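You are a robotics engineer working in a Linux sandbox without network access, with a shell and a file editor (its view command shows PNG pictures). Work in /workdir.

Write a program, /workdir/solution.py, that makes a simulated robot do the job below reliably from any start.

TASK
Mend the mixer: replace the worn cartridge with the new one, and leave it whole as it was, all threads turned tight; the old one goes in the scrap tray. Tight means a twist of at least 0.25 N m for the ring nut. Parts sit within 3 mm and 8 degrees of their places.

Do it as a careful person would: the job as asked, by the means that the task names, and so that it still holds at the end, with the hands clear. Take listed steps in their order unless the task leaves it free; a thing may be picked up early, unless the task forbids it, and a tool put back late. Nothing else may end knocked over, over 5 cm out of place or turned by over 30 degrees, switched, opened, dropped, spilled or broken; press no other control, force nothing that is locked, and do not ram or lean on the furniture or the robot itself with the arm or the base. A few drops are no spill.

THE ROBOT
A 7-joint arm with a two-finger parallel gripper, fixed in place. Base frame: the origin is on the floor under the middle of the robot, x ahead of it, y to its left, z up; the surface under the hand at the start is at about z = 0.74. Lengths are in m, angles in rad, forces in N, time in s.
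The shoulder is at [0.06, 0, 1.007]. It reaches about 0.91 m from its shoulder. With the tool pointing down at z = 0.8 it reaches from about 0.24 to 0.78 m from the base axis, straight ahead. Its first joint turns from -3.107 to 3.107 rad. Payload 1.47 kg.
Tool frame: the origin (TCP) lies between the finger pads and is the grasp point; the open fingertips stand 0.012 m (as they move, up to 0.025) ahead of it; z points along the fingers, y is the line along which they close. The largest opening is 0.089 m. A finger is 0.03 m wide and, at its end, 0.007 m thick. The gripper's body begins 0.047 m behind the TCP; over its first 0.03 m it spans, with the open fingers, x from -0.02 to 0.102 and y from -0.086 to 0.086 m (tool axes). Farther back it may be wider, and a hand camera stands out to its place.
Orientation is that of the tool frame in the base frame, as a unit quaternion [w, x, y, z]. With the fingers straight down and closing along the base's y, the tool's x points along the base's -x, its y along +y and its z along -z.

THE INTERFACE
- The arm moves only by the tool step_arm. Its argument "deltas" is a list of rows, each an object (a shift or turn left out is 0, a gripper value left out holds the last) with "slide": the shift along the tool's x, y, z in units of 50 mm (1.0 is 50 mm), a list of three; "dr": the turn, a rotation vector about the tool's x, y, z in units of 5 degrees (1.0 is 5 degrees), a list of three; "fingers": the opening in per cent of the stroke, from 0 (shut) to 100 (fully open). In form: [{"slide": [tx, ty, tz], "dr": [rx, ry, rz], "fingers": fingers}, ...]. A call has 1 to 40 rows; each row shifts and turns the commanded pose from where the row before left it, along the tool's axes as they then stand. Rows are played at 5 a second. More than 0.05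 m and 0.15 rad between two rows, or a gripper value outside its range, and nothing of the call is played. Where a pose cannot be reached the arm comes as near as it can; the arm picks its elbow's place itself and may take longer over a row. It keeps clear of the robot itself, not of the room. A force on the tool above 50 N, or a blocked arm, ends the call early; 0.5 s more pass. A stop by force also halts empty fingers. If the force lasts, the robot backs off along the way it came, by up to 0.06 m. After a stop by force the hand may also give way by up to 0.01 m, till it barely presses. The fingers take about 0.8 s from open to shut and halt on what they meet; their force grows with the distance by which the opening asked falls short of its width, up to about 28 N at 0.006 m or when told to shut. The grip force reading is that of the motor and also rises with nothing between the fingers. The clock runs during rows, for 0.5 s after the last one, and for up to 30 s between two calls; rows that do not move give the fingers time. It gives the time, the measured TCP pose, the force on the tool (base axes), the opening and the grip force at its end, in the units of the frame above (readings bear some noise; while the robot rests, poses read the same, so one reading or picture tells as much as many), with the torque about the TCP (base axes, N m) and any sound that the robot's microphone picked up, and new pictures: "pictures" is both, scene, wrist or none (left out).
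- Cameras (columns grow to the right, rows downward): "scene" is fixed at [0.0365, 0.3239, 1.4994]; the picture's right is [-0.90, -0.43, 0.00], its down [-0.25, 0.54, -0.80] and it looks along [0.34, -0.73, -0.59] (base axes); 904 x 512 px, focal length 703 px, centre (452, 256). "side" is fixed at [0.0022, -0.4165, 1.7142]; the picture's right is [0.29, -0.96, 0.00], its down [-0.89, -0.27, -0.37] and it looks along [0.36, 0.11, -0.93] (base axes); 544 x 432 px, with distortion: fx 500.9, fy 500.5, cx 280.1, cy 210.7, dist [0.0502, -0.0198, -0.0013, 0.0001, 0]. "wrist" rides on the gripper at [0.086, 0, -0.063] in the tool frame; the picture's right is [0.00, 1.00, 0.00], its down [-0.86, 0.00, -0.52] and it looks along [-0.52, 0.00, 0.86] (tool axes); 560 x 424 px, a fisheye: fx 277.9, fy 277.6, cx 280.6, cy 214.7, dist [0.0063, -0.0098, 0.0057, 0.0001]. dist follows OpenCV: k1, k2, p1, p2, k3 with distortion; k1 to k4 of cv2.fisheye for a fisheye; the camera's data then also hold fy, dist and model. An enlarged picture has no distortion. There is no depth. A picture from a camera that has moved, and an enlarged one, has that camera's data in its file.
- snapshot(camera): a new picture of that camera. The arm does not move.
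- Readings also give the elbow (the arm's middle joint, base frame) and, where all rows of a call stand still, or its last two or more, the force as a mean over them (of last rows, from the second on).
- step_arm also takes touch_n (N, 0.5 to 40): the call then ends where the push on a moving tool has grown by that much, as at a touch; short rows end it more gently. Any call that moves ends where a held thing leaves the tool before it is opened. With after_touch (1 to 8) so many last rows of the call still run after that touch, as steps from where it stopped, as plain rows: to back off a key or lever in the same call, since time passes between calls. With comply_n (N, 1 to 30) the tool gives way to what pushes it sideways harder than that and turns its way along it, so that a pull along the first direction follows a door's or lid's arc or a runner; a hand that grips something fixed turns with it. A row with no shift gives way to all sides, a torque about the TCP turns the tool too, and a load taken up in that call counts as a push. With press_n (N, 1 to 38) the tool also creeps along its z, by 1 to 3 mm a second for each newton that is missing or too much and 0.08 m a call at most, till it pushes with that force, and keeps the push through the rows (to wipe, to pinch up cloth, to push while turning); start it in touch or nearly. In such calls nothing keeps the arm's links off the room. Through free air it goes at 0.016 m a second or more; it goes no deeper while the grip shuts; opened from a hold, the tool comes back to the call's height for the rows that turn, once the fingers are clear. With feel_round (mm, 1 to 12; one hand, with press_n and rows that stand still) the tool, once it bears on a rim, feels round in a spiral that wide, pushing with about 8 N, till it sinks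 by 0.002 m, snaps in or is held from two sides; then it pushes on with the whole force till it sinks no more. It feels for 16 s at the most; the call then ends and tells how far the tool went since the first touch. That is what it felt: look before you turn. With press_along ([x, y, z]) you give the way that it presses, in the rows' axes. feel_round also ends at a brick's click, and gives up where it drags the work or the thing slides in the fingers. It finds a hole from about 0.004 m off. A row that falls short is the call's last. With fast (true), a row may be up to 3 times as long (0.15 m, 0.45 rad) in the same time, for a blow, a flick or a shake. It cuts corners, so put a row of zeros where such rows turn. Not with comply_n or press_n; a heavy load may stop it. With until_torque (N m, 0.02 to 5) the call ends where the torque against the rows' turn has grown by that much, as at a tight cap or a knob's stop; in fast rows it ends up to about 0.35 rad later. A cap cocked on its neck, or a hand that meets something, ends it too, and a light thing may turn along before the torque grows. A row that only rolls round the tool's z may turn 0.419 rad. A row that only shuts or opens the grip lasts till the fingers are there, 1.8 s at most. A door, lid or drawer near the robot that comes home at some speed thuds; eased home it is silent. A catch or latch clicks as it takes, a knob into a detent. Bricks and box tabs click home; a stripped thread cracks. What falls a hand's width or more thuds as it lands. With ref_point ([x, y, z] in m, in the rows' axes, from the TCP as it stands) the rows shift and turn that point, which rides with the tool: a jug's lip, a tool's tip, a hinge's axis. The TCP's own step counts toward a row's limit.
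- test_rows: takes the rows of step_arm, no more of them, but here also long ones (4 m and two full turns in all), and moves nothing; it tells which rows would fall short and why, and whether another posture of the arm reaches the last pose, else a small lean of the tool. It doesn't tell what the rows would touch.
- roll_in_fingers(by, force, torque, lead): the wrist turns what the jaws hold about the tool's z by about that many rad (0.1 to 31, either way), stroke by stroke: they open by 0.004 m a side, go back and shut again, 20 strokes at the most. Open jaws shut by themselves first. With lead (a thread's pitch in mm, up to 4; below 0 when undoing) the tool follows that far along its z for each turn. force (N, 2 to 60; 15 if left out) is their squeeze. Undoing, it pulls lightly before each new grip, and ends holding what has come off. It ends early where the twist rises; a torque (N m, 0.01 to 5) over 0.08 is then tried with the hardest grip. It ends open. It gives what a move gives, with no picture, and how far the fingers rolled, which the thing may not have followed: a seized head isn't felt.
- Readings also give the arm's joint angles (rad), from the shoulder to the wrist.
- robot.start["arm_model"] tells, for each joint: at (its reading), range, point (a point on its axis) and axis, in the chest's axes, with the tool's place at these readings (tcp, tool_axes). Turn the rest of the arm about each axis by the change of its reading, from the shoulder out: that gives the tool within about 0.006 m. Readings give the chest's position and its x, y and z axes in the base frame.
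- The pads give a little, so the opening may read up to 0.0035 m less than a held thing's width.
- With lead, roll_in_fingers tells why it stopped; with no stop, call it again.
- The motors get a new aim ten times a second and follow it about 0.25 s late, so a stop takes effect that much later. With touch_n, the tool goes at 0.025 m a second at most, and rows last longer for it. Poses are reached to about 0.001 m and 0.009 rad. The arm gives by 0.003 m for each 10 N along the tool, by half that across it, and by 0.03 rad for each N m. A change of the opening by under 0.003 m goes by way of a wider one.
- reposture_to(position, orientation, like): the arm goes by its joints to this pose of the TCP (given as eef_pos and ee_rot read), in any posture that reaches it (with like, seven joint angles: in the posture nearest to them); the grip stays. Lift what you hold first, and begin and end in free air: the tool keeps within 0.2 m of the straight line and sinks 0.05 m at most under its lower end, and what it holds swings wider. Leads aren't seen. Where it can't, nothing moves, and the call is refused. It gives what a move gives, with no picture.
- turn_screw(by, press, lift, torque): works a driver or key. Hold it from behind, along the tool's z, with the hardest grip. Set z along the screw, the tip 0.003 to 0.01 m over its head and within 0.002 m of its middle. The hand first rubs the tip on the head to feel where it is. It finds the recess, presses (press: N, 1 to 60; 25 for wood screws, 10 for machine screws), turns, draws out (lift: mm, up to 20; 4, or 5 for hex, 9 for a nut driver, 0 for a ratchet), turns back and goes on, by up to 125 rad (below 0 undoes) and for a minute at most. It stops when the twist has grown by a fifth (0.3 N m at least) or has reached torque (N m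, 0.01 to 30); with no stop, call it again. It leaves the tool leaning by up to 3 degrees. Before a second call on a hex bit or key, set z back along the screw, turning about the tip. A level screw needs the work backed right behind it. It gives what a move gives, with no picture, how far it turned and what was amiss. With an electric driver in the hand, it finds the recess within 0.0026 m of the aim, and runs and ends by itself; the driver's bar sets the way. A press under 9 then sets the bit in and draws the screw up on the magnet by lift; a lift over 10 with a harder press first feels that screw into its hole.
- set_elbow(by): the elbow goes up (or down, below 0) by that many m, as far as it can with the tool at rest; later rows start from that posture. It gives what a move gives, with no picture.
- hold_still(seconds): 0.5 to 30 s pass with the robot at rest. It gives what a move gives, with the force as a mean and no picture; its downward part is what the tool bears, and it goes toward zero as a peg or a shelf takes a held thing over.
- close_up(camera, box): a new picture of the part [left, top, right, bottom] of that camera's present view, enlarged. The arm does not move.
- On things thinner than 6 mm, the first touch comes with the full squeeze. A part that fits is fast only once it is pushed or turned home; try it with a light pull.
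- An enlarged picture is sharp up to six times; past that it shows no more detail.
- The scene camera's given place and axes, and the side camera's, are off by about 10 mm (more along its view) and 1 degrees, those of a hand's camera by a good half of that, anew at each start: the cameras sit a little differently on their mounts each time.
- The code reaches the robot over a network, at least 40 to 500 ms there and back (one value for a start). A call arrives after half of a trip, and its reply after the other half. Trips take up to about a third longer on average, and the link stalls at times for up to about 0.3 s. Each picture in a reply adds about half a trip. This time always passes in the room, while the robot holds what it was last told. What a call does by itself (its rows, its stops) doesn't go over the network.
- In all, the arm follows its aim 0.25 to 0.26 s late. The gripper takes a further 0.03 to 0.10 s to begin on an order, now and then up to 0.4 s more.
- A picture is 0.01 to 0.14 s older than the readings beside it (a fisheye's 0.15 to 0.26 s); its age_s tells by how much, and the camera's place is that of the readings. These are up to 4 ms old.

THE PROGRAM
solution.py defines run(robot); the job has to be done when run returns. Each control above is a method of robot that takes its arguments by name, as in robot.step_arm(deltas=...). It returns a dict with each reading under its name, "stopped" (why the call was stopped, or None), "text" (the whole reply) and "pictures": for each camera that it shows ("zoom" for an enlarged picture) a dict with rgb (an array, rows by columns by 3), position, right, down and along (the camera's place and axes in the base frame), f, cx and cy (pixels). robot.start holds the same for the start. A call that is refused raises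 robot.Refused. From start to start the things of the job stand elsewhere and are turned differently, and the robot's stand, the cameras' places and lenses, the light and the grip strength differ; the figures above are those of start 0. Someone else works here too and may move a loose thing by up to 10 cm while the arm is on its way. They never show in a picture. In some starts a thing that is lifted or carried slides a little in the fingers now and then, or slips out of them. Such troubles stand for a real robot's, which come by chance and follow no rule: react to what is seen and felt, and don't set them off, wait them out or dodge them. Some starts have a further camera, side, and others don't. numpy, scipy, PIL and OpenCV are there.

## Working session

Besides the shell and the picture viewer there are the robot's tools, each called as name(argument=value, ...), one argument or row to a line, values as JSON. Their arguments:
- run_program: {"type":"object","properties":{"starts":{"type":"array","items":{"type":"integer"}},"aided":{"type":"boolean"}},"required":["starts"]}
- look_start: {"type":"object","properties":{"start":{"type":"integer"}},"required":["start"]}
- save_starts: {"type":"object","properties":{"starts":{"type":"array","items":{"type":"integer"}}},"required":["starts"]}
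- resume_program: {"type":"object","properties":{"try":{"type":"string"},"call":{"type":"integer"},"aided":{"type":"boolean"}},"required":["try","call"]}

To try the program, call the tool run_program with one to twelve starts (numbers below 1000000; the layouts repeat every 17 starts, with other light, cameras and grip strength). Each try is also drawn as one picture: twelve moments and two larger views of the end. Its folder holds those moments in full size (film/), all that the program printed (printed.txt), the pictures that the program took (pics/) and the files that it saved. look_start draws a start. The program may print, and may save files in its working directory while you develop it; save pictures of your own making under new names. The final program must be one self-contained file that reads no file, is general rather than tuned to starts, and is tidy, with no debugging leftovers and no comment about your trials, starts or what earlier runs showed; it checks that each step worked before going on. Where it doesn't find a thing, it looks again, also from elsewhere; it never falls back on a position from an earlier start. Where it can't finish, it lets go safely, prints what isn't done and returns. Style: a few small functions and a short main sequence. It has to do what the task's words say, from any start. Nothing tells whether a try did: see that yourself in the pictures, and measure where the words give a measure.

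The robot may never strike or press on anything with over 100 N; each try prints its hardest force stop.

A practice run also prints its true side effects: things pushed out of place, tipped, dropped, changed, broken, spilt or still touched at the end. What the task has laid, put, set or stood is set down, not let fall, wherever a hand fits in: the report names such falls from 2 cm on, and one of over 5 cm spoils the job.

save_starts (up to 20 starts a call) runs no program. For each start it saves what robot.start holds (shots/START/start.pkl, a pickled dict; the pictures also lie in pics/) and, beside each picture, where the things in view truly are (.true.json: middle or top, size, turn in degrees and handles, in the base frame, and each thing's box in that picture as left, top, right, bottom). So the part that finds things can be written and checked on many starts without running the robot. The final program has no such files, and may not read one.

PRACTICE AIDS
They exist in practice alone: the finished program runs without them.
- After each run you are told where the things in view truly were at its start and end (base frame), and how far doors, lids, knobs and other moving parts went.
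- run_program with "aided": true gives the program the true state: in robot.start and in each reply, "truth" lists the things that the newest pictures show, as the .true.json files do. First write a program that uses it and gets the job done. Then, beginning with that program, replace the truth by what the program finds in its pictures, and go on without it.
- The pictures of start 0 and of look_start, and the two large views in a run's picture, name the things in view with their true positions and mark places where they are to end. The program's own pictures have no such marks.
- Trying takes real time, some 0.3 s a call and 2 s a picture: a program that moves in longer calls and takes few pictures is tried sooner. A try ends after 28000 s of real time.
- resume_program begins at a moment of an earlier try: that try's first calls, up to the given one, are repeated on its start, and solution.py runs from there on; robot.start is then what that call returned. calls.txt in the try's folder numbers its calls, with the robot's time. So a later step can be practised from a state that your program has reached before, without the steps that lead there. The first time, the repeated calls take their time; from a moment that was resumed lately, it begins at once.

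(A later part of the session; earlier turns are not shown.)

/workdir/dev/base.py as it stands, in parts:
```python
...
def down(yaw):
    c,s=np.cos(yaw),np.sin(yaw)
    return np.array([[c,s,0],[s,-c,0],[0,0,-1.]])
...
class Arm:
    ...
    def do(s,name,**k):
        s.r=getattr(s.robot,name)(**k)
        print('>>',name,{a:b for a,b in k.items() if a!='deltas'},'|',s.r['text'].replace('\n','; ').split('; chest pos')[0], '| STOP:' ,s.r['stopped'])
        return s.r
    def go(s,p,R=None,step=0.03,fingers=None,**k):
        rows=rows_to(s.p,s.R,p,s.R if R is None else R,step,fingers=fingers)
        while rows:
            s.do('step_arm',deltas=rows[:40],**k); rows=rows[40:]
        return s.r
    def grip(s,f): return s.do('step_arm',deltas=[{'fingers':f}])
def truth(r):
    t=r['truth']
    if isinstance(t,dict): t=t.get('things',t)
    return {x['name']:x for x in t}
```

run_program(
  starts=[2],
  aided=true,
)

```text
start 2: the program ran to its end; ended at 9 s after 9 calls; force stops 0; side effects: none; picture: runs/002_start2/film.png
truly, at the start (base frame, m): new cartridge middle [0.302, -0.25, 0.777], turned 65.0 degrees; dome cover middle [0.435, -0.265, 0.843], turned -90.0 degrees; mixer handle middle [0.435, -0.301, 0.878], turned -90.0 degrees; scrap top [0.323, -0.363, 0.744], turned 12.0 degrees; scrap tray middle [0.323, -0.363, 0.754], turned 12.0 degrees; carrier handle middle [0.265, -0.027, 0.828], turned -90.0 degrees; tap leaflet middle [0.697, -0.307, 0.873], turned -90.0 degrees
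truly, at the end (base frame, m): new cartridge middle [0.302, -0.25, 0.777], turned 65.0 degrees; dome cover middle [0.435, -0.265, 0.843], turned -90.0 degrees; mixer handle middle [0.435, -0.301, 0.878], turned -90.0 degrees; scrap top [0.323, -0.363, 0.744], turned 12.0 degrees; carrier handle middle [0.265, -0.027, 0.828], turned -90.0 degrees; scrap tray middle [0.323, -0.363, 0.754], turned 12.0 degrees; pink hood middle [0.355, -0.005, 0.763], turned -90.0 degrees; yellow hood middle [0.435, -0.005, 0.763], turned -90.0 degrees; vent insert middle [0.265, 0.043, 0.749], turned -90.0 degrees; green hood middle [0.52, -0.005, 0.763], turned -90.0 degrees; vent insert middle [0.265, 0.109, 0.749], turned -90.0 degrees; green collar middle [0.36, 0.11, 0.749], turned -90.0 degrees; tap leaflet middle [0.697, -0.307, 0.873], turned -90.0 degrees
: [0.0, 0.3, 0.0]; torque: [0.03, 0.01, -0.01]; opening: 0.0887; finger_force: 0.0; joint angles: [-0.798, -0.33, 0.009, 2.14, 0.002, 1.332, 2.351]; elbow: [0.0286, 0.0331, 1.3026]; joints allow a turn about the tool's z of: [0.698, -6.283] | STOP: None
1.48 times; it has an f, cx and cy of its own {'position': array([ 0.2434, -0.2711,  1.1126]), 'right': array([-5.e-04,  1.e+00, -1.e-04]), 'down': array([8.563e-01, 4.000e-04, 5.165e-01]), 'along': array([ 5.165e-01,  1.000e-04, -8.563e-01]), 'f': 410.8, 'cx': 281.3, 'cy': 95.9, 'age_s': 0.201} (560, 560, 3)
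>> step_arm {'pictures': 'wrist'} | t: 3.7; eef_pos: [0.3989, -0.2648, 0.9709]; ee_rot: [-0.001, -0.001, 1.0, 0.0]; force: [-0.1, -1.1, 0.7]; torque: [0.0, 0.01, -0.01]; opening: 0.0887; finger_force: 0.0; joint angles: [-0.747, -0.131, 0.082, 2.171, 0.01, 1.1, 2.468]; elbow: [0.0749, -0.0059, 1.3029]; joints allow a turn about the tool's z of: [0.524, -5.585] | STOP: None
>> step_arm {'pictures': 'wrist'} | t: 5.3; eef_pos: [0.3313, -0.2497, 0.9494]; ee_rot: [0.001, -0.001, 1.0, 0.0]; force: [0.3, 0.3, -0.4]; torque: [-0.01, -0.01, 0.01]; opening: 0.0887; finger_force: 0.3; joint angles: [-0.775, -0.321, 0.028, 2.419, 0.01, 1.042, 2.388]; elbow: [0.0288, 0.0305, 1.3003]; joints allow a turn about the tool's z of: [0.698, -6.283] | STOP: None
>> step_arm {'pictures': 'wrist'} | t: 7.0; eef_pos: [0.2796, -0.2492, 0.8601]; ee_rot: [0.0, 0.0, 1.0, 0.001]; force: [-0.3, -1.1, -0.1]; torque: [-0.02, -0.01, 0.02]; opening: 0.0887; finger_force: 0.1; joint angles: [-0.815, -0.295, -0.035, 2.681, -0.014, 0.757, 2.302]; elbow: [0.0358, 0.0248, 1.3021]; joints allow a turn about the tool's z of: [0.873, -6.109] | STOP: None
>> step_arm {'pictures': 'wrist'} | t: 8.9; eef_pos: [0.2806, -0.2493, 1.0016]; ee_rot: [0.0, -0.001, 1.0, -0.001]; force: [-1.3, 0.0, 0.3]; torque: [0.01, 0.02, 0.0]; opening: 0.0887; finger_force: 0.1; joint angles: [-0.817, -0.492, -0.024, 2.403, -0.012, 1.229, 2.306]; elbow: [-0.0007, 0.0645, 1.2908]; joints allow a turn about the tool's z of: [0.873, -6.283] | STOP: None
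t: 8.9
eef_pos: [0.2806, -0.2493, 1.0016]
ee_rot: [0.0, -0.001, 1.0, -0.001]
force: [-1.3, 0.0, 0.3]
torque: [0.01, 0.02, 0.0]
opening: 0.0887
finger_force: 0.1
joint angles: [-0.817, -0.492, -0.024, 2.403, -0.012, 1.229, 2.306]
elbow: [-0.0007, 0.0645, 1.2908]
joints allow a turn about the tool's z of: [0.873, -6.283]
chest position: [-0.0002, -0.0, 1.007]
chest axes: [[1.0, 0.0, 0.0], [0.0, 1.0, 0.0], [0.0, 0.0, 1.0]]
```

```bash
cd /workdir; ls -R runs/002_start2; cat runs/002_start2/calls.txt; head -c 3500 runs/002_start2/printed.txt; cat runs/002_start2/pics/*zoom*.json
```

```text
runs/002_start2:
calls.txt
film
film.png
pics
printed.txt
solution.py

runs/002_start2/film:
00_0s.png
01_0s.png
02_2s.png
03_2s.png
04_2s.png
05_2s.png
06_7s.png
07_7s.png
08_7s.png
09_7s.png
10_9s.png
11_9s.png

runs/002_start2/pics:
000_scene.json
000_scene.png
000_side.json
000_side.png
000_wrist.json
000_wrist.png
001_zoom.json
001_zoom.png
002_scene.json
002_scene.png
002_wrist.json
002_wrist.png
003_zoom.json
003_zoom.png
004_wrist.json
004_wrist.png
005_zoom.json
005_zoom.png
006_wrist.json
006_wrist.png
007_wrist.json
007_wrist.png
009_zoom.json
009_zoom.png
010_wrist.json
010_wrist.png
1 0.1 s close_up
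2 1.7 s step_arm
3 2.2 s close_up
4 3.7 s step_arm
5 4.0 s close_up
6 5.3 s step_arm
7 7.0 s step_arm
8 7.2 s close_up
9 8.9 s step_arm
[{'name': 'new cartridge', 'centre': [0.302, -0.25, 0.777], 'size': [0.035, 0.035, 0.075], 'yaw': 65.0, 'tilt': 0, 'foot_top_z': [0.74, 0.815]}, {'name': 'dome cover', 'centre': [0.435, -0.265, 0.843], 'size': [0.055, 0.055, 0.029], 'yaw': -90.0, 'tilt': 0, 'foot_top_z': [0.828, 0.857]}, {'name': 'mixer handle', 'centre': [0.435, -0.301, 0.878], 'size': [0.11, 0.038, 0.035], 'yaw': -90.0, 'tilt': 0, 'foot_top_z': [0.86, 0.895]}, {'name': 'scrap', 'top': [0.323, -0.363, 0.744], 'size': [0.084, 0.104], 'yaw': 12.0}, {'name': 'scrap tray', 'centre': [0.323, -0.363, 0.754], 'size': [0.09, 0.11, 0.028], 'yaw': 12.0, 'tilt': 0, 'foot_top_z': [0.74, 0.768]}, {'name': 'carrier handle', 'centre': [0.265, -0.027, 0.828], 'size': [0.03, 0.03, 0.176], 'yaw': -90.0, 'tilt': 0, 'foot_top_z': [0.74, 0.915]}, {'name': 'tap leaflet', 'centre': [0.697, -0.307, 0.873], 'size': [0.42, 0.193, 0.265], 'yaw': -90.0, 'tilt': 0, 'foot_top_z': [0.74, 1.005]}]
{'at': [-0.83392, -0.05219, -0.03002, 1.73119, -0.00157, 1.46259, 2.27748], 'range': [[-3.05433, 3.05433], [-2.02458, 2.05949], [-3.05433, 3.05433], [-0.05236, 3.15905], [-3.05433, 3.05433], [-1.65806, 3.10669], [-3.05433, 3.05433]], 'point': [[0.06, 0.0, 0.0], [0.06, 0.0, 0.0], [0.0497, 0.0113, 0.2926], [0.0838, -0.0285, 0.2953], [0.3103, -0.2939, 0.3354], [0.3103, -0.2939, 0.3354], [0.3597, -0.3516, 0.2384]], 'axis': [[0.0, 0.0, 1.0], [0.7406, 0.6719, 0.0], [-0.0351, 0.0386, 0.9986], [0.7604, 0.6495, 0.0016], [0.6458, -0.7558, -0.108], [0.7603, 0.6496, -0.0001], [0.0, -0.0001, -1.0]], 'slides': [False, False, False, False, False, False, False], 'tcp': [0.3597, -0.3517, 0.0886], 'tool_axes': [[-1.0, -0.0004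, 0.0], [-0.0004, 1.0, -0.0001], [0.0, -0.0001, -1.0]]}
>> step_arm {'pictures': 'both'} | t: 1.7; eef_pos: [0.3296, -0.2707, 1.0491]; ee_rot: [0.0, 0.0, 1.0, -0.001]; force: [0.0, 0.3, 0.0]; torque: [0.03, 0.01, -0.01]; opening: 0.0887; finger_force: 0.0; joint angles: [-0.798, -0.33, 0.009, 2.14, 0.002, 1.332, 2.351]; elbow: [0.0286, 0.0331, 1.3026]; joints allow a turn about the tool's z of: [0.698, -6.283] | STOP: None
1.48 times; it has an f, cx and cy of its own {'position': array([ 0.2434, -0.2711,  1.1126]), 'right': array([-5.e-04,  1.e+00, -1.e-04]), 'down': array([8.563e-01, 4.000e-04, 5.165e-01]), 'along': array([ 5.165e-01,  1.000e-04, -8.563e-01]), 'f': 410.8, 'cx': 281.3, 'cy': 95.9, 'age_s': 0.201} (560, 560, 3)
>> step_arm {'pictures': 'wrist'} | t: 3.7; eef_pos: [0.3989, -0.2648, 0.9709]; ee_rot: [-0.001, -0.001, 1.0, 0.0]; force: [-0.1, -1.1, 0.7]; torque: [0.0, 0.01, -0.01]; opening: 0.0887; finger_force: 0.0; joint angles: [-0.747, -0.131, 0.082, 2.171, 0.01, 1.1, 2.468]; elbow: [0.0749, -0.0059, 1.3029]; joints allow a turn about the tool's z of: [0.524, -5.585] | STOP: None
>> step_arm {'pictures': 'wrist'} | t: 5.3; eef_pos: [0.3313, -0.2497, 0.9494]; ee_rot: [0.001, -0.001, 1.0, 0.0]; force: [0.3, 0.3, -0.4]; torque: [-0.01, -0.01, 0.01]; opening: 0.0887; finger_force: 0.3; joint angles: [-0.775, -0.321, 0.028, 2.419, 0.01, 1.042, 2.388]; elbow: [0.0288, 0.0305, 1.3003]; joints allow a turn about the tool's z of: [0.698, -6.283] | STOP: None
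>> step_arm {'pictures': 'wrist'} | t: 7.0; eef_pos: [0.2796, -0.2492, 0.8601]; ee_rot: [0.0, 0.0, 1.0, 0.001]; force: [-0.3, -1.1, -0.1]; torque: [-0.02, -0.01, 0.02]; opening: 0.0887; finger_force: 0.1; joint angles: [-0.815, -0.295, -0.035, 2.681, -0.014, 0.757, 2.302]; elbow: [0.0358, 0.0248, 1.3021]; joints allow a turn about the tool's {"position": [0.1048, 0.1592, 1.5745], "right": [-0.7737, -0.6336, 0.0], "down": [-0.4769, 0.5823, -0.6584], "along": [0.4172, -0.5094, -0.7526], "f": 1091.3, "cx": 641.3, "cy": 397.2, "age_s": 0.027}{"position": [0.2434, -0.2711, 1.1126], "right": [-0.0005, 1.0, -0.0001], "down": [0.8563, 0.0004, 0.5165], "along": [0.5165, 0.0001, -0.8563], "f": 410.8, "cx": 281.3, "cy": 95.9, "age_s": 0.201}{"position": [0.313, -0.2652, 1.0344], "right": [-0.0009, 1.0, 0.0], "down": [0.8566, 0.0007, 0.516], "along": [0.516, 0.0005, -0.8566], "f": 481.1, "cx": 281.3, "cy": 279.1, "age_s": 0.175}{"position": [0.1933, -0.2496, 0.9236], "right": [-0.0, 1.0, 0.0005], "down": [0.8563, -0.0002, 0.5164], "along": [0.5164, 0.0004, -0.8563], "f": 915.5, "cx": 281.9, "cy": 297.1, "age_s": 0.174}
```

```bash
cd /workdir; cat > dev/mont.py <<'E'
import sys, cv2, numpy as np
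def mont(files,out='/workdir/m.png',n=3,h=None):
    ims=[cv2.imread(f) if isinstance(f,str) else f for f in files]
    H=h or max(i.shape[0] for i in ims)
    ims=[cv2.resize(i,(int(i.shape[1]*H/i.shape[0]),H),interpolation=cv2.INTER_CUBIC if H>i.shape[0] else cv2.INTER_AREA) for i in ims]
    for f,i in zip(files,ims):
        if isinstance(f,str): cv2.putText(i,f.split('/')[-1][:-4],(5,18),0,0.6,(0,0,255),2)
    rows=[np.hstack(ims[i:i+n]) for i in range(0,len(ims),n)]
    W=max(r.shape[1] for r in rows)
    cv2.imwrite(out,np.vstack([np.pad(r,((0,0),(0,W-r.shape[1]),(0,0))) for r in rows]))
if __name__=='__main__':
    mont(sys.argv[3:],n=int(sys.argv[1]),h=int(sys.argv[2]))
E
cd runs/002_start2/pics; python3 /workdir/dev/mont.py 3 560 001_zoom.png 003_zoom.png 005_zoom.png 009_zoom.png 004_wrist.png 007_wrist.png
```

```text
(no output)
```

View /workdir/m.png

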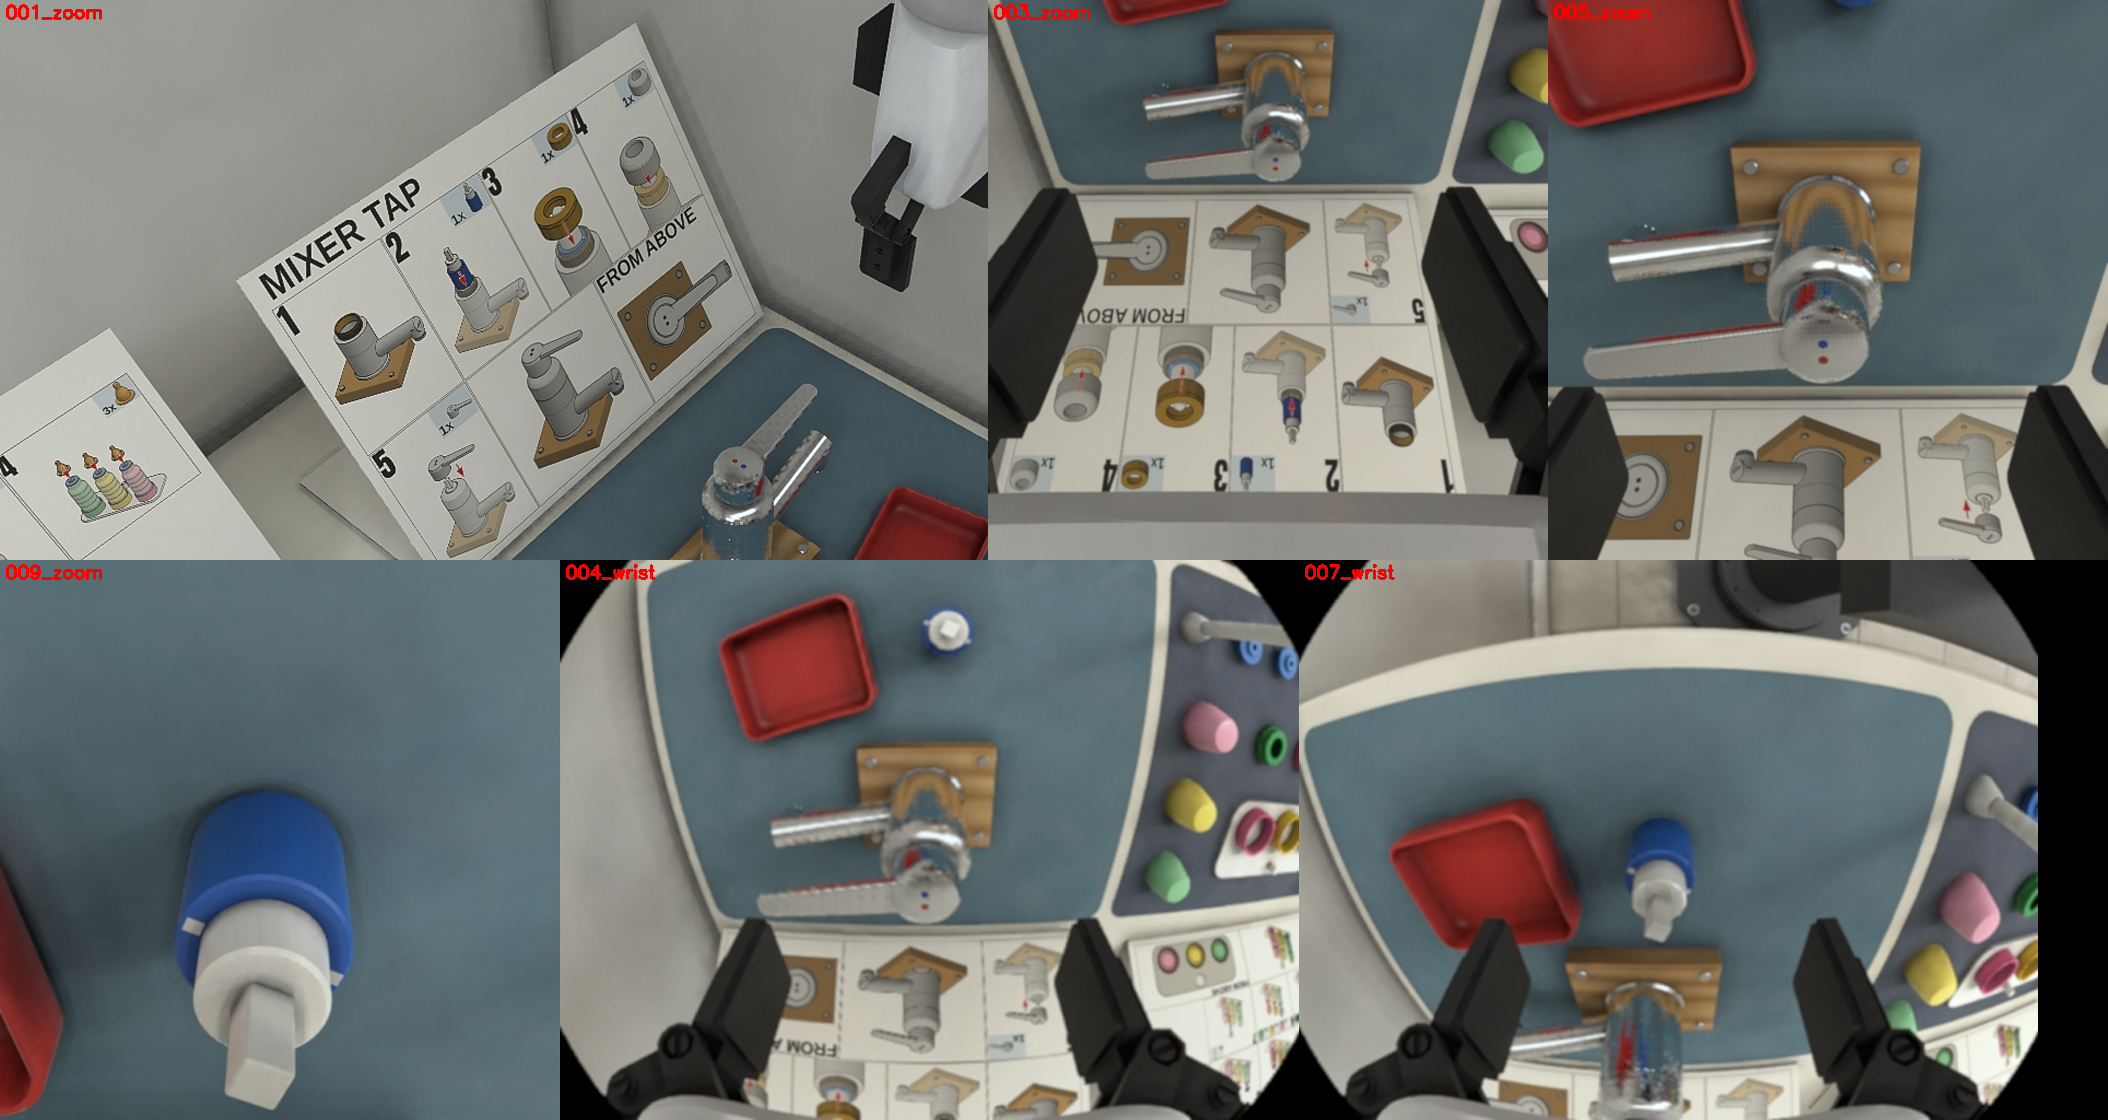

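```bash
cd /workdir; cat dev/base.py > solution.py; cat >> solution.py <<'E'
def proj(pic,P):
    d=np.array(P)-pic['position']
    x,y,z=d@pic['right'],d@pic['down'],d@pic['along']
    if pic.get('model')=='fisheye':
        r=np.hypot(x,y); th=np.arctan2(r,z); k=pic['dist']
        td=th*(1+k[0]*th**2+k[1]*th**4+k[2]*th**6+k[3]*th**8)
        return np.array([pic['cx']+pic['f']*td*x/r,pic['cy']+pic['fy']*td*y/r])
    return np.array([pic['cx']+pic['f']*x/z,pic['cy']+pic['f']*y/z])
def zoom(robot,cam,pic,P,h):
    u,v=proj(pic,P); H,W=pic['rgb'].shape[:2]
    u=np.clip(u,h,W-h); v=np.clip(v,h,H-h)
    return robot.close_up(camera=cam,box=[int(u-h),int(v-h),int(u+h),int(v+h)])['pictures']['zoom']
def run(robot):
    a=Arm(robot)
    for b in ([285,80,385,170],[340,45,440,135],[370,15,470,105],[295,190,395,280]): robot.close_up(camera='scene',box=b)
    sc=robot.start['pictures']['scene']
    zoom(robot,'scene',sc,[0.435,-0.265,0.84],50)
    a.go([0.435,-0.265,0.95],down(np.pi))
    a.go([0.435,-0.265,0.93],down(np.pi),fingers=70)
    r=a.go([0.435,-0.265,0.876],down(np.pi),touch_n=5,pictures='both')
    zoom(robot,'scene',sc,[0.435,-0.265,0.86],50)
    a.grip(0)
    a.do('hold_still',seconds=0.5)
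    for i in range(8):
        a.do('step_arm',deltas=[{'slide':[0,0,-0.06]}])
    a.go([0.435,-0.265,0.96],down(np.pi),pictures='both')
    zoom(robot,'scene',sc,[0.435,-0.265,0.86],50)
    print(truth(a.r))
E
```

```text
(no output)
```

run_program(
  starts=[2],
  aided=true,
)

```text
start 2: the program ran to its end; ended at 19 s after 21 calls; force stops 0; side effects: none; picture: runs/003_start2/film.png
truly, at the start (base frame, m): new cartridge middle [0.302, -0.25, 0.777], turned 65.0 degrees; dome cover middle [0.435, -0.265, 0.843], turned -90.0 degrees; mixer handle middle [0.435, -0.301, 0.878], turned -90.0 degrees; scrap top [0.323, -0.363, 0.744], turned 12.0 degrees; scrap tray middle [0.323, -0.363, 0.754], turned 12.0 degrees; carrier handle middle [0.265, -0.027, 0.828], turned -90.0 degrees; tap leaflet middle [0.697, -0.307, 0.873], turned -90.0 degrees
truly, at the end (base frame, m): new cartridge middle [0.302, -0.25, 0.777], turned 65.0 degrees; dome cover middle [0.435, -0.265, 0.843], turned -90.0 degrees; mixer handle middle [0.435, -0.301, 0.878], turned -90.0 degrees; scrap top [0.323, -0.363, 0.744], turned 12.0 degrees; scrap tray middle [0.323, -0.363, 0.754], turned 12.0 degrees; tap leaflet middle [0.697, -0.307, 0.873], turned -90.0 degrees; carrier handle middle [0.265, -0.027, 0.828], turned -90.0 degrees; yellow hood middle [0.435, -0.005, 0.763], turned -90.0 degrees; pink hood middle [0.355, -0.005, 0.763], turned -90.0 degrees; green hood middle [0.52, -0.005, 0.763], turned -90.0 degrees; vent insert middle [0.265, 0.043, 0.749], turned -90.0 degrees; green collar middle [0.36, 0.11, 0.749], turned -90.0 degrees
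[0.001, 0.0, 1.0, -0.002]; force: [-0.2, 0.3, -0.9]; torque: [0.0, 0.0, 0.01]; opening: 0.0; finger_force: 15.4; joint angles: [-0.693, 0.003, 0.077, 2.14, -0.003, 0.995, 2.527]; elbow: [0.1012, -0.0319, 1.301]; joints allow a turn about the tool's z of: [0.524, -5.585] | STOP: None
>> step_arm {'pictures': 'both'} | t: 18.0; eef_pos: [0.4362, -0.2636, 0.9597]; ee_rot: [-0.002, 0.0, 1.0, 0.002]; force: [-0.6, -1.2, -0.5]; torque: [-0.01, 0.03, -0.02]; opening: 0.0; finger_force: 15.4; joint angles: [-0.688, -0.021, 0.075, 2.086, 0.002, 1.082, 2.529]; elbow: [0.0969, -0.0251, 1.3012]; joints allow a turn about the tool's z of: [0.524, -5.585] | STOP: None
{'new cartridge': {'name': 'new cartridge', 'centre': [0.302, -0.25, 0.777], 'size': [0.035, 0.035, 0.075], 'yaw': 65.0, 'tilt': 0, 'foot_top_z': [0.74, 0.815]}, 'dome cover': {'name': 'dome cover', 'centre': [0.435, -0.265, 0.843], 'size': [0.055, 0.055, 0.029], 'yaw': -90.0, 'tilt': 0, 'foot_top_z': [0.828, 0.857]}, 'mixer handle': {'name': 'mixer handle', 'centre': [0.435, -0.301, 0.878], 'size': [0.11, 0.038, 0.035], 'yaw': -90.0, 'tilt': 0, 'foot_top_z': [0.86, 0.895]}, 'scrap': {'name': 'scrap', 'top': [0.323, -0.363, 0.744], 'size': [0.084, 0.104], 'yaw': 12.0}, 'scrap tray': {'name': 'scrap tray', 'centre': [0.323, -0.363, 0.754], 'size': [0.09, 0.11, 0.028], 'yaw': 12.0, 'tilt': 0, 'foot_top_z': [0.74, 0.768]}, 'tap leaflet': {'name': 'tap leaflet', 'centre': [0.697, -0.307, 0.873], 'size': [0.42, 0.193, 0.265], 'yaw': -90.0, 'tilt': 0, 'foot_top_z': [0.74, 1.005]}, 'carrier handle': {'name': 'carrier handle', 'centre': [0.265, -0.027, 0.828], 'size': [0.03, 0.03, 0.176], 'yaw': -90.0, 'tilt': 0, 'foot_top_z': [0.74, 0.915]}, 'yellow hood': {'name': 'yellow hood', 'centre': [0.435, -0.005, 0.763], 'size': [0.045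, 0.045, 0.045], 'yaw': -90.0, 'tilt': 0, 'foot_top_z': [0.74, 0.785]}, 'pink hood': {'name': 'pink hood', 'centre': [0.355, -0.005, 0.763], 'size': [0.045, 0.045, 0.045], 'yaw': -90.0, 'tilt': 0, 'foot_top_z': [0.74, 0.785]}, 'green hood': {'name': 'green hood', 'centre': [0.52, -0.005, 0.763], 'size': [0.045, 0.045, 0.045], 'yaw': -90.0, 'tilt': 0, 'foot_top_z': [0.74, 0.785]}, 'vent insert': {'name': 'vent insert', 'centre': [0.265, 0.043, 0.749], 'size': [0.034, 0.033, 0.017], 'yaw': -90.0, 'tilt': 0, 'foot_top_z': [0.74, 0.757]}, 'green collar': {'name': 'green collar', 'centre': [0.36, 0.11, 0.749], 'size': [0.045, 0.045, 0.018], 'yaw': -90.0, 'tilt': 0, 'foot_top_z': [0.74, 0.758]}}
```

```bash
cd /workdir/runs/003_start2; cut -c1-230 printed.txt | head -8; ls pics/*.png; cd pics; python3 /workdir/dev/mont.py 3 500 $(ls *zoom.png | head -6)
```

```text
>> step_arm {} | t: 3.2; eef_pos: [0.4345, -0.2653, 0.9489]; ee_rot: [-0.001, 0.0, 1.0, 0.0]; force: [0.1, 0.3, 0.0]; torque: [0.03, 0.01, -0.01]; opening: 0.0887; finger_force: 0.0; joint angles: [-0.703, -0.016, 0.087, 2.112, 0.
>> step_arm {} | t: 4.6; eef_pos: [0.4353, -0.2646, 0.9312]; ee_rot: [0.0, 0.0, 1.0, 0.0]; force: [-0.5, 0.0, 0.4]; torque: [-0.01, 0.01, 0.0]; opening: 0.062; finger_force: 0.2; joint angles: [-0.7, 0.005, 0.086, 2.143, 0.0, 0.99
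>> step_arm {'touch_n': 5, 'pictures': 'both'} | t: 6.6; eef_pos: [0.4362, -0.2658, 0.9084]; ee_rot: [0.0, 0.0, 1.0, -0.001]; force: [-0.3, 0.3, 1.7]; torque: [-0.03, 0.0, -0.02]; opening: 0.062; finger_force: 0.1; joint angles: [
>> step_arm {} | t: 8.7; eef_pos: [0.4371, -0.2654, 0.9107]; ee_rot: [0.0, -0.001, 1.0, -0.001]; force: [-0.5, 3.0, 5.4]; mean force: [-0.31, 2.14, 4.93]; torque: [0.08, 0.02, -0.05]; opening: 0.0; finger_force: 22.2; joint angles
>> hold_still {'seconds': 0.5} | t: 9.8; eef_pos: [0.437, -0.2654, 0.9107]; ee_rot: [0.0, -0.001, 1.0, -0.001]; force: [-0.6, 3.7, 6.8]; mean force: [-0.04, 3.66, 6.24]; torque: [0.09, 0.05, -0.06]; opening: 0.0; finger_force: 22.
>> step_arm {} | t: 11.0; eef_pos: [0.4354, -0.2657, 0.9109]; ee_rot: [0.0, 0.0, 1.0, -0.002]; force: [-1.3, 0.0, 0.5]; torque: [0.01, 0.01, 0.0]; opening: 0.0; finger_force: 15.8; joint angles: [-0.695, 0.031, 0.08, 2.173, -0.005
>> step_arm {} | t: 11.9; eef_pos: [0.4355, -0.2659, 0.9141]; ee_rot: [0.001, 0.0, 1.0, -0.002]; force: [-0.4, 1.0, 0.2]; torque: [-0.03, 0.0, 0.0]; opening: 0.0; finger_force: 16.0; joint angles: [-0.695, 0.026, 0.08, 2.169, -0.0
>> step_arm {} | t: 12.8; eef_pos: [0.4362, -0.2647, 0.9175]; ee_rot: [0.0, 0.0, 1.0, -0.002]; force: [-0.3, 0.2, 0.3]; torque: [0.0, 0.02, -0.02]; opening: 0.0; finger_force: 15.5; joint angles: [-0.693, 0.023, 0.08, 2.164, -0.00
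pics/000_scene.png
pics/000_side.png
pics/000_wrist.png
pics/001_zoom.png
pics/002_zoom.png
pics/003_zoom.png
pics/004_zoom.png
pics/005_zoom.png
pics/008_scene.png
pics/008_wrist.png
pics/009_zoom.png
pics/022_scene.png
pics/022_wrist.png
pics/023_zoom.png
```

View /workdir/m.png

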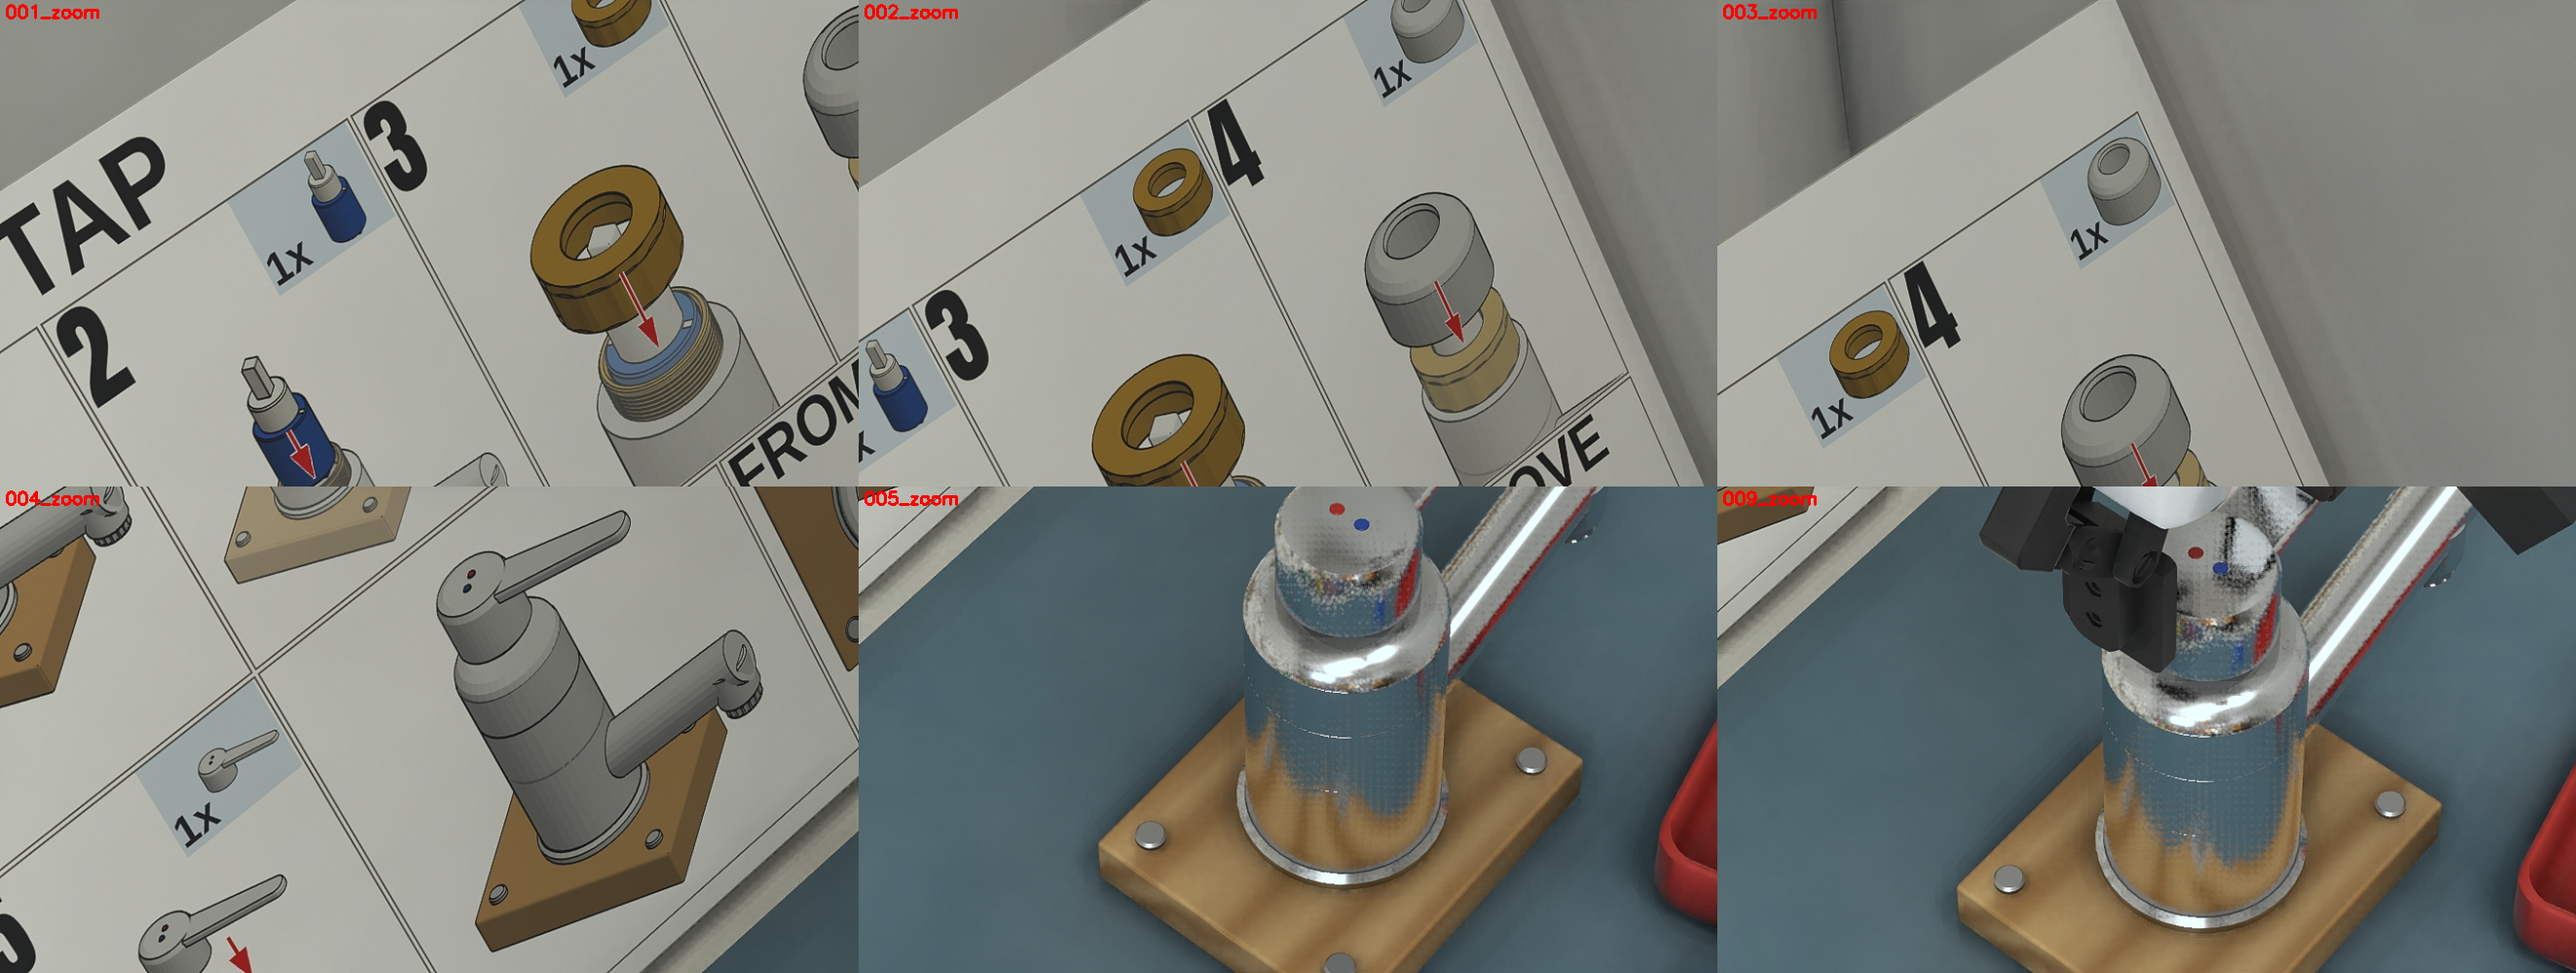

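```bash
cd /workdir; cat > dev/base.py <<'E'
import numpy as np, cv2
from scipy.spatial.transform import Rotation as Rot
np.set_printoptions(precision=4,suppress=True,linewidth=200)
def rot_of(r):
    w,x,y,z=r['ee_rot']; return Rot.from_quat([x,y,z,w]).as_matrix()
def down(yaw):
    c,s=np.cos(yaw),np.sin(yaw)
    return np.array([[c,s,0],[s,-c,0],[0,0,-1.]])
def rows_to(p0,R0,p1,R1,step=0.03,turn=0.12,fingers=None):
    p1=np.array(p1,float)
    rv=Rot.from_matrix(R0.T@R1).as_rotvec()
    n=max(1,int(np.ceil(max(np.linalg.norm(p1-p0)/step,np.linalg.norm(rv)/turn))))
    rows=[]
    for i in range(n):
        Ri=R0@Rot.from_rotvec(rv*i/n).as_matrix()
        row={'slide':(Ri.T@(p1-p0)/n/0.05).tolist(),'dr':(rv/n/np.radians(5)).tolist()}
        if fingers is not None: row['fingers']=fingers
        rows.append(row)
    return rows
STD=('t','eef_pos','ee_rot','force','torque','opening','finger_force','joint angles','elbow','chest position','chest axes','mean force',"joints allow a turn about the tool's z of")
class Arm:
    def __init__(s,robot): s.robot=robot; s.r=robot.start; s.sync()
    def sync(s): s.cp,s.cR=s.p,s.R
    @property
    def p(s): return np.array(s.r['eef_pos'])
    @property
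    def R(s): return rot_of(s.r)
    def do(s,name,**k):
        s.r=r=getattr(s.robot,name)(**k)
        R=s.R
        extra=[l for l in r['text'].split('\n') if l.split(':')[0] not in STD]
        print(name[:5],{a:b for a,b in k.items() if a not in('deltas','pictures')} or '','t%.0f'%r['t'],r['eef_pos'],'yaw%.1f'%np.degrees(np.arctan2(R[1,0],R[0,0])),'tilt',np.round(np.degrees(R[:2,2]),1),'F',r.get('mean force',r['force']),'T',r['torque'],'o',r['opening'],r['finger_force'],'j7',r['joint angles'][6],extra or '',r['stopped'] or '')
        return s.r
    def go(s,p,R=None,step=0.03,fingers=None,still=0,**k):
        R=s.cR if R is None else R
        rows=rows_to(s.cp,s.cR,p,R,step,fingers=fingers)+[{}]*still
        s.cp,s.cR=np.array(p,float),R
        while rows:
            s.do('step_arm',deltas=rows[:40],**k); rows=rows[40:]
            if s.r['stopped']: s.sync(); break
        return s.r
    def by(s,dz,**k): return s.go(s.cp+[0,0,dz],**k)
    def grip(s,f): return s.do('step_arm',deltas=[{'fingers':f},{},{},{}])
def truth(r):
    return {x['name']:x for x in r['truth']}
def tell(r):
    for x in r['truth']:
        if any(w in x['name'] for w in ('cartridge','dome','mixer','nut')): print('   ',x['name'],x.get('centre'),x['size'],x['yaw'],x.get('tilt'),x.get('foot_top_z'))
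def proj(pic,P):
    d=np.array(P)-pic['position']
    x,y,z=d@pic['right'],d@pic['down'],d@pic['along']
    if pic.get('model')=='fisheye':
        r=np.hypot(x,y); th=np.arctan2(r,z); k=pic['dist']
        td=th*(1+k[0]*th**2+k[1]*th**4+k[2]*th**6+k[3]*th**8)
        return np.array([pic['cx']+pic['f']*td*x/r,pic['cy']+pic['fy']*td*y/r])
    return np.array([pic['cx']+pic['f']*x/z,pic['cy']+pic['f']*y/z])
def zoom(robot,cam,P,h,pic=None):
    pic=pic or robot.snapshot(camera=cam)['pictures'][cam]
    u,v=proj(pic,P); H,W=pic['rgb'].shape[:2]
    u=np.clip(u,h,W-h); v=np.clip(v,h,H-h)
    return robot.close_up(camera=cam,box=[int(u-h),int(v-h),int(u+h),int(v+h)])['pictures']['zoom']
E
cat dev/base.py > solution.py; cat >> solution.py <<'E'
def run(robot):
    a=Arm(robot)
    X,Y=0.435,-0.265
    a.go([X,Y,0.95],down(-np.pi/2))
    for i in range(3): a.go(a.cp)
    a.do('hold_still',seconds=1)
    for i in range(3): a.by(-0.005)
    for i in range(3): a.go(a.cp+[0.0003,0,0])
    a.go([X,Y,0.93],fingers=70)
    r=a.go([X,Y,0.880],touch_n=5,pictures='both')
    a.grip(0)
    for i in range(6):
        a.by(0.002,still=3)
    a.go([X,Y,0.96],pictures='both')
    tell(a.r)
    zoom(robot,'scene',[X,Y,0.87],50)
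    zoom(robot,'wrist',a.p,120)
E
```

```text
(no output)
```

run_program(
  starts=[2],
  aided=true,
)

```text
start 2: the program ran to its end; ended at 30 s after 25 calls; force stops 0; side effects: mx handle is still touched; picture: runs/004_start2/film.png
truly, at the start (base frame, m): new cartridge middle [0.302, -0.25, 0.777], turned 65.0 degrees; dome cover middle [0.435, -0.265, 0.843], turned -90.0 degrees; mixer handle middle [0.435, -0.301, 0.878], turned -90.0 degrees; scrap top [0.323, -0.363, 0.744], turned 12.0 degrees; scrap tray middle [0.323, -0.363, 0.754], turned 12.0 degrees; carrier handle middle [0.265, -0.027, 0.828], turned -90.0 degrees; tap leaflet middle [0.697, -0.307, 0.873], turned -90.0 degrees
truly, at the end (base frame, m): new cartridge middle [0.302, -0.25, 0.777], turned 65.0 degrees; dome cover middle [0.435, -0.265, 0.843], turned -90.0 degrees; mixer handle middle [0.435, -0.303, 0.955], turned -90.0 degrees; worn cartridge middle [0.435, -0.265, 0.84], turned -90.0 degrees; scrap top [0.323, -0.363, 0.744], turned 12.0 degrees; scrap tray middle [0.323, -0.363, 0.754], turned 12.0 degrees; tap leaflet middle [0.697, -0.307, 0.873], turned -90.0 degrees; carrier handle middle [0.265, -0.027, 0.828], turned -90.0 degrees; yellow hood middle [0.435, -0.005, 0.763], turned -90.0 degrees; pink hood middle [0.355, -0.005, 0.763], turned -90.0 degrees; green hood middle [0.52, -0.005, 0.763], turned -90.0 degrees; vent insert middle [0.265, 0.043, 0.749], turned -90.0 degrees; green collar middle [0.36, 0.11, 0.749], turned -90.0 degrees
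01, -0.02, -0.02] o 0.0887 0.0 j7 0.948  
step_  t8 [0.4343, -0.265, 0.9446] yaw-89.8 tilt [-0.   0.3] F [-0.1, -0.4, 0.1] T [0.02, 0.03, 0.01] o 0.0887 0.0 j7 0.948  
step_  t9 [0.4342, -0.2651, 0.9397] yaw-89.8 tilt [-0.   0.3] F [0.1, -0.1, 0.4] T [0.0, 0.0, 0.0] o 0.0887 0.1 j7 0.949  
step_  t10 [0.4352, -0.2644, 0.9356] yaw-89.8 tilt [-0.   0.3] F [0.7, 1.1, -0.5] T [0.01, 0.0, -0.02] o 0.0887 0.2 j7 0.951  
step_  t11 [0.4355, -0.2652, 0.9358] yaw-89.8 tilt [-0.   0.3] F [1.0, 0.0, 0.0] T [0.01, -0.03, 0.01] o 0.0887 0.0 j7 0.951  
step_  t12 [0.4356, -0.2652, 0.9358] yaw-89.8 tilt [-0.   0.2] F [0.0, 0.6, -0.5] T [0.0, 0.01, 0.02] o 0.0887 0.0 j7 0.951  
step_  t13 [0.4357, -0.2652, 0.935] yaw-89.8 tilt [0.1 0.2] F [0.1, 0.0, -0.2] T [0.01, -0.03, -0.02] o 0.0887 0.1 j7 0.951  
step_  t14 [0.4342, -0.2652, 0.9305] yaw-89.8 tilt [-0.   0.3] F [0.4, 0.4, 0.0] T [-0.01, -0.01, -0.01] o 0.0621 0.1 j7 0.949  
step_ {'touch_n': 5} t17 [0.4324, -0.2644, 0.8803] yaw-89.8 tilt [-0.   0.3] F [0.1, 0.4, -0.4] T [0.03, -0.01, -0.02] o 0.0621 0.0 j7 0.949  
step_  t19 [0.4346, -0.2643, 0.8812] yaw-89.8 tilt [-0.1 -0.2] F [2.96, 0.39, -0.18] T [0.01, -0.01, 0.0] o 0.0376 27.3 j7 0.958 ['heard: pop'] 
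step_  t20 [0.4351, -0.2644, 0.8814] yaw-89.8 tilt [-0.5 -0.2] F [5.86, -0.89, -3.73] T [-0.03, 0.19, -0.07] o 0.0376 27.7 j7 0.963 ['heard: snap'] 
step_  t22 [0.4351, -0.2644, 0.8814] yaw-89.8 tilt [-0.5 -0.2] F [6.59, -2.7, -6.83] T [-0.04, 0.18, 0.03] o 0.0376 28.0 j7 0.963  
step_  t24 [0.4351, -0.2644, 0.8814] yaw-89.8 tilt [-0.5 -0. ] F [5.32, -1.75, -7.98] T [-0.06, 0.09, 0.06] o 0.0376 27.9 j7 0.962  
step_  t25 [0.4346, -0.2648, 0.8876] yaw-89.8 tilt [-0.2 -0.1] F [0.96, 1.2, -0.08] T [0.03, -0.02, -0.02] o 0.0376 28.2 j7 0.96 ['heard: pop'] 
step_  t26 [0.4347, -0.2648, 0.8881] yaw-89.8 tilt [-0.2 -0. ] F [3.21, 0.67, -2.18] T [0.06, 0.0, 0.01] o 0.0376 28.0 j7 0.958  
step_  t28 [0.4349, -0.265, 0.8905] yaw-89.8 tilt [-0.3 -0. ] F [-0.32, 2.11, -1.19] T [0.02, -0.01, 0.01] o 0.0376 28.1 j7 0.96  
step_  t29 [0.4341, -0.2667, 0.9589] yaw-89.8 tilt [-0.3 -0.2] F [-0.5, 0.2, -0.4] T [0.02, 0.01, -0.04] o 0.0376 28.3 j7 0.953  
    new cartridge [0.302, -0.25, 0.777] [0.035, 0.035, 0.075] 65.0 0 [0.74, 0.815]
    dome cover [0.435, -0.265, 0.843] [0.055, 0.055, 0.029] -90.0 0 [0.828, 0.857]
    mixer handle [0.434, -0.303, 0.955] [0.11, 0.038, 0.035] -90.0 0 [0.937, 0.973]
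    worn cartridge [0.435, -0.265, 0.84] [0.035, 0.035, 0.075] -90.0 0 [0.803, 0.878]
```

```bash
cd /workdir/runs/004_start2; cut -c1-200 printed.txt | head -6; ls pics/*.png; cd pics; python3 /workdir/dev/mont.py 3 450 $(ls 0[1-9]*.png | grep -v scene | tail -5)
```

```text
step_  t3 [0.4345, -0.2657, 0.9489] yaw-89.7 tilt [-0.   0.3] F [0.5, 0.0, -0.2] T [-0.01, 0.0, 0.0] o 0.0887 0.1 j7 0.944  
step_  t4 [0.4346, -0.2656, 0.9491] yaw-89.8 tilt [0.1 0.2] F [-0.02, -0.4, 0.15] T [0.0, 0.01, -0.01] o 0.0887 0.0 j7 0.948  
step_  t5 [0.4347, -0.2656, 0.9491] yaw-89.8 tilt [0.1 0.2] F [0.22, -0.04, 0.04] T [-0.02, 0.01, 0.0] o 0.0887 0.0 j7 0.948  
step_  t6 [0.4347, -0.2656, 0.9491] yaw-89.8 tilt [-0.   0.2] F [0.12, -0.16, -0.07] T [0.0, 0.01, -0.06] o 0.0887 0.1 j7 0.948  
hold_ {'seconds': 1} t8 [0.4346, -0.2656, 0.9491] yaw-89.8 tilt [-0.   0.2] F [0.15, 0.0, -0.03] T [-0.01, -0.02, -0.02] o 0.0887 0.0 j7 0.948  
step_  t8 [0.4343, -0.265, 0.9446] yaw-89.8 tilt [-0.   0.3] F [-0.1, -0.4, 0.1] T [0.02, 0.03, 0.01] o 0.0887 0.0 j7 0.948  
pics/000_scene.png
pics/000_side.png
pics/000_wrist.png
pics/015_scene.png
pics/015_wrist.png
pics/025_scene.png
pics/025_wrist.png
pics/026_scene.png
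pics/027_zoom.png
pics/028_wrist.png
pics/029_zoom.png
```

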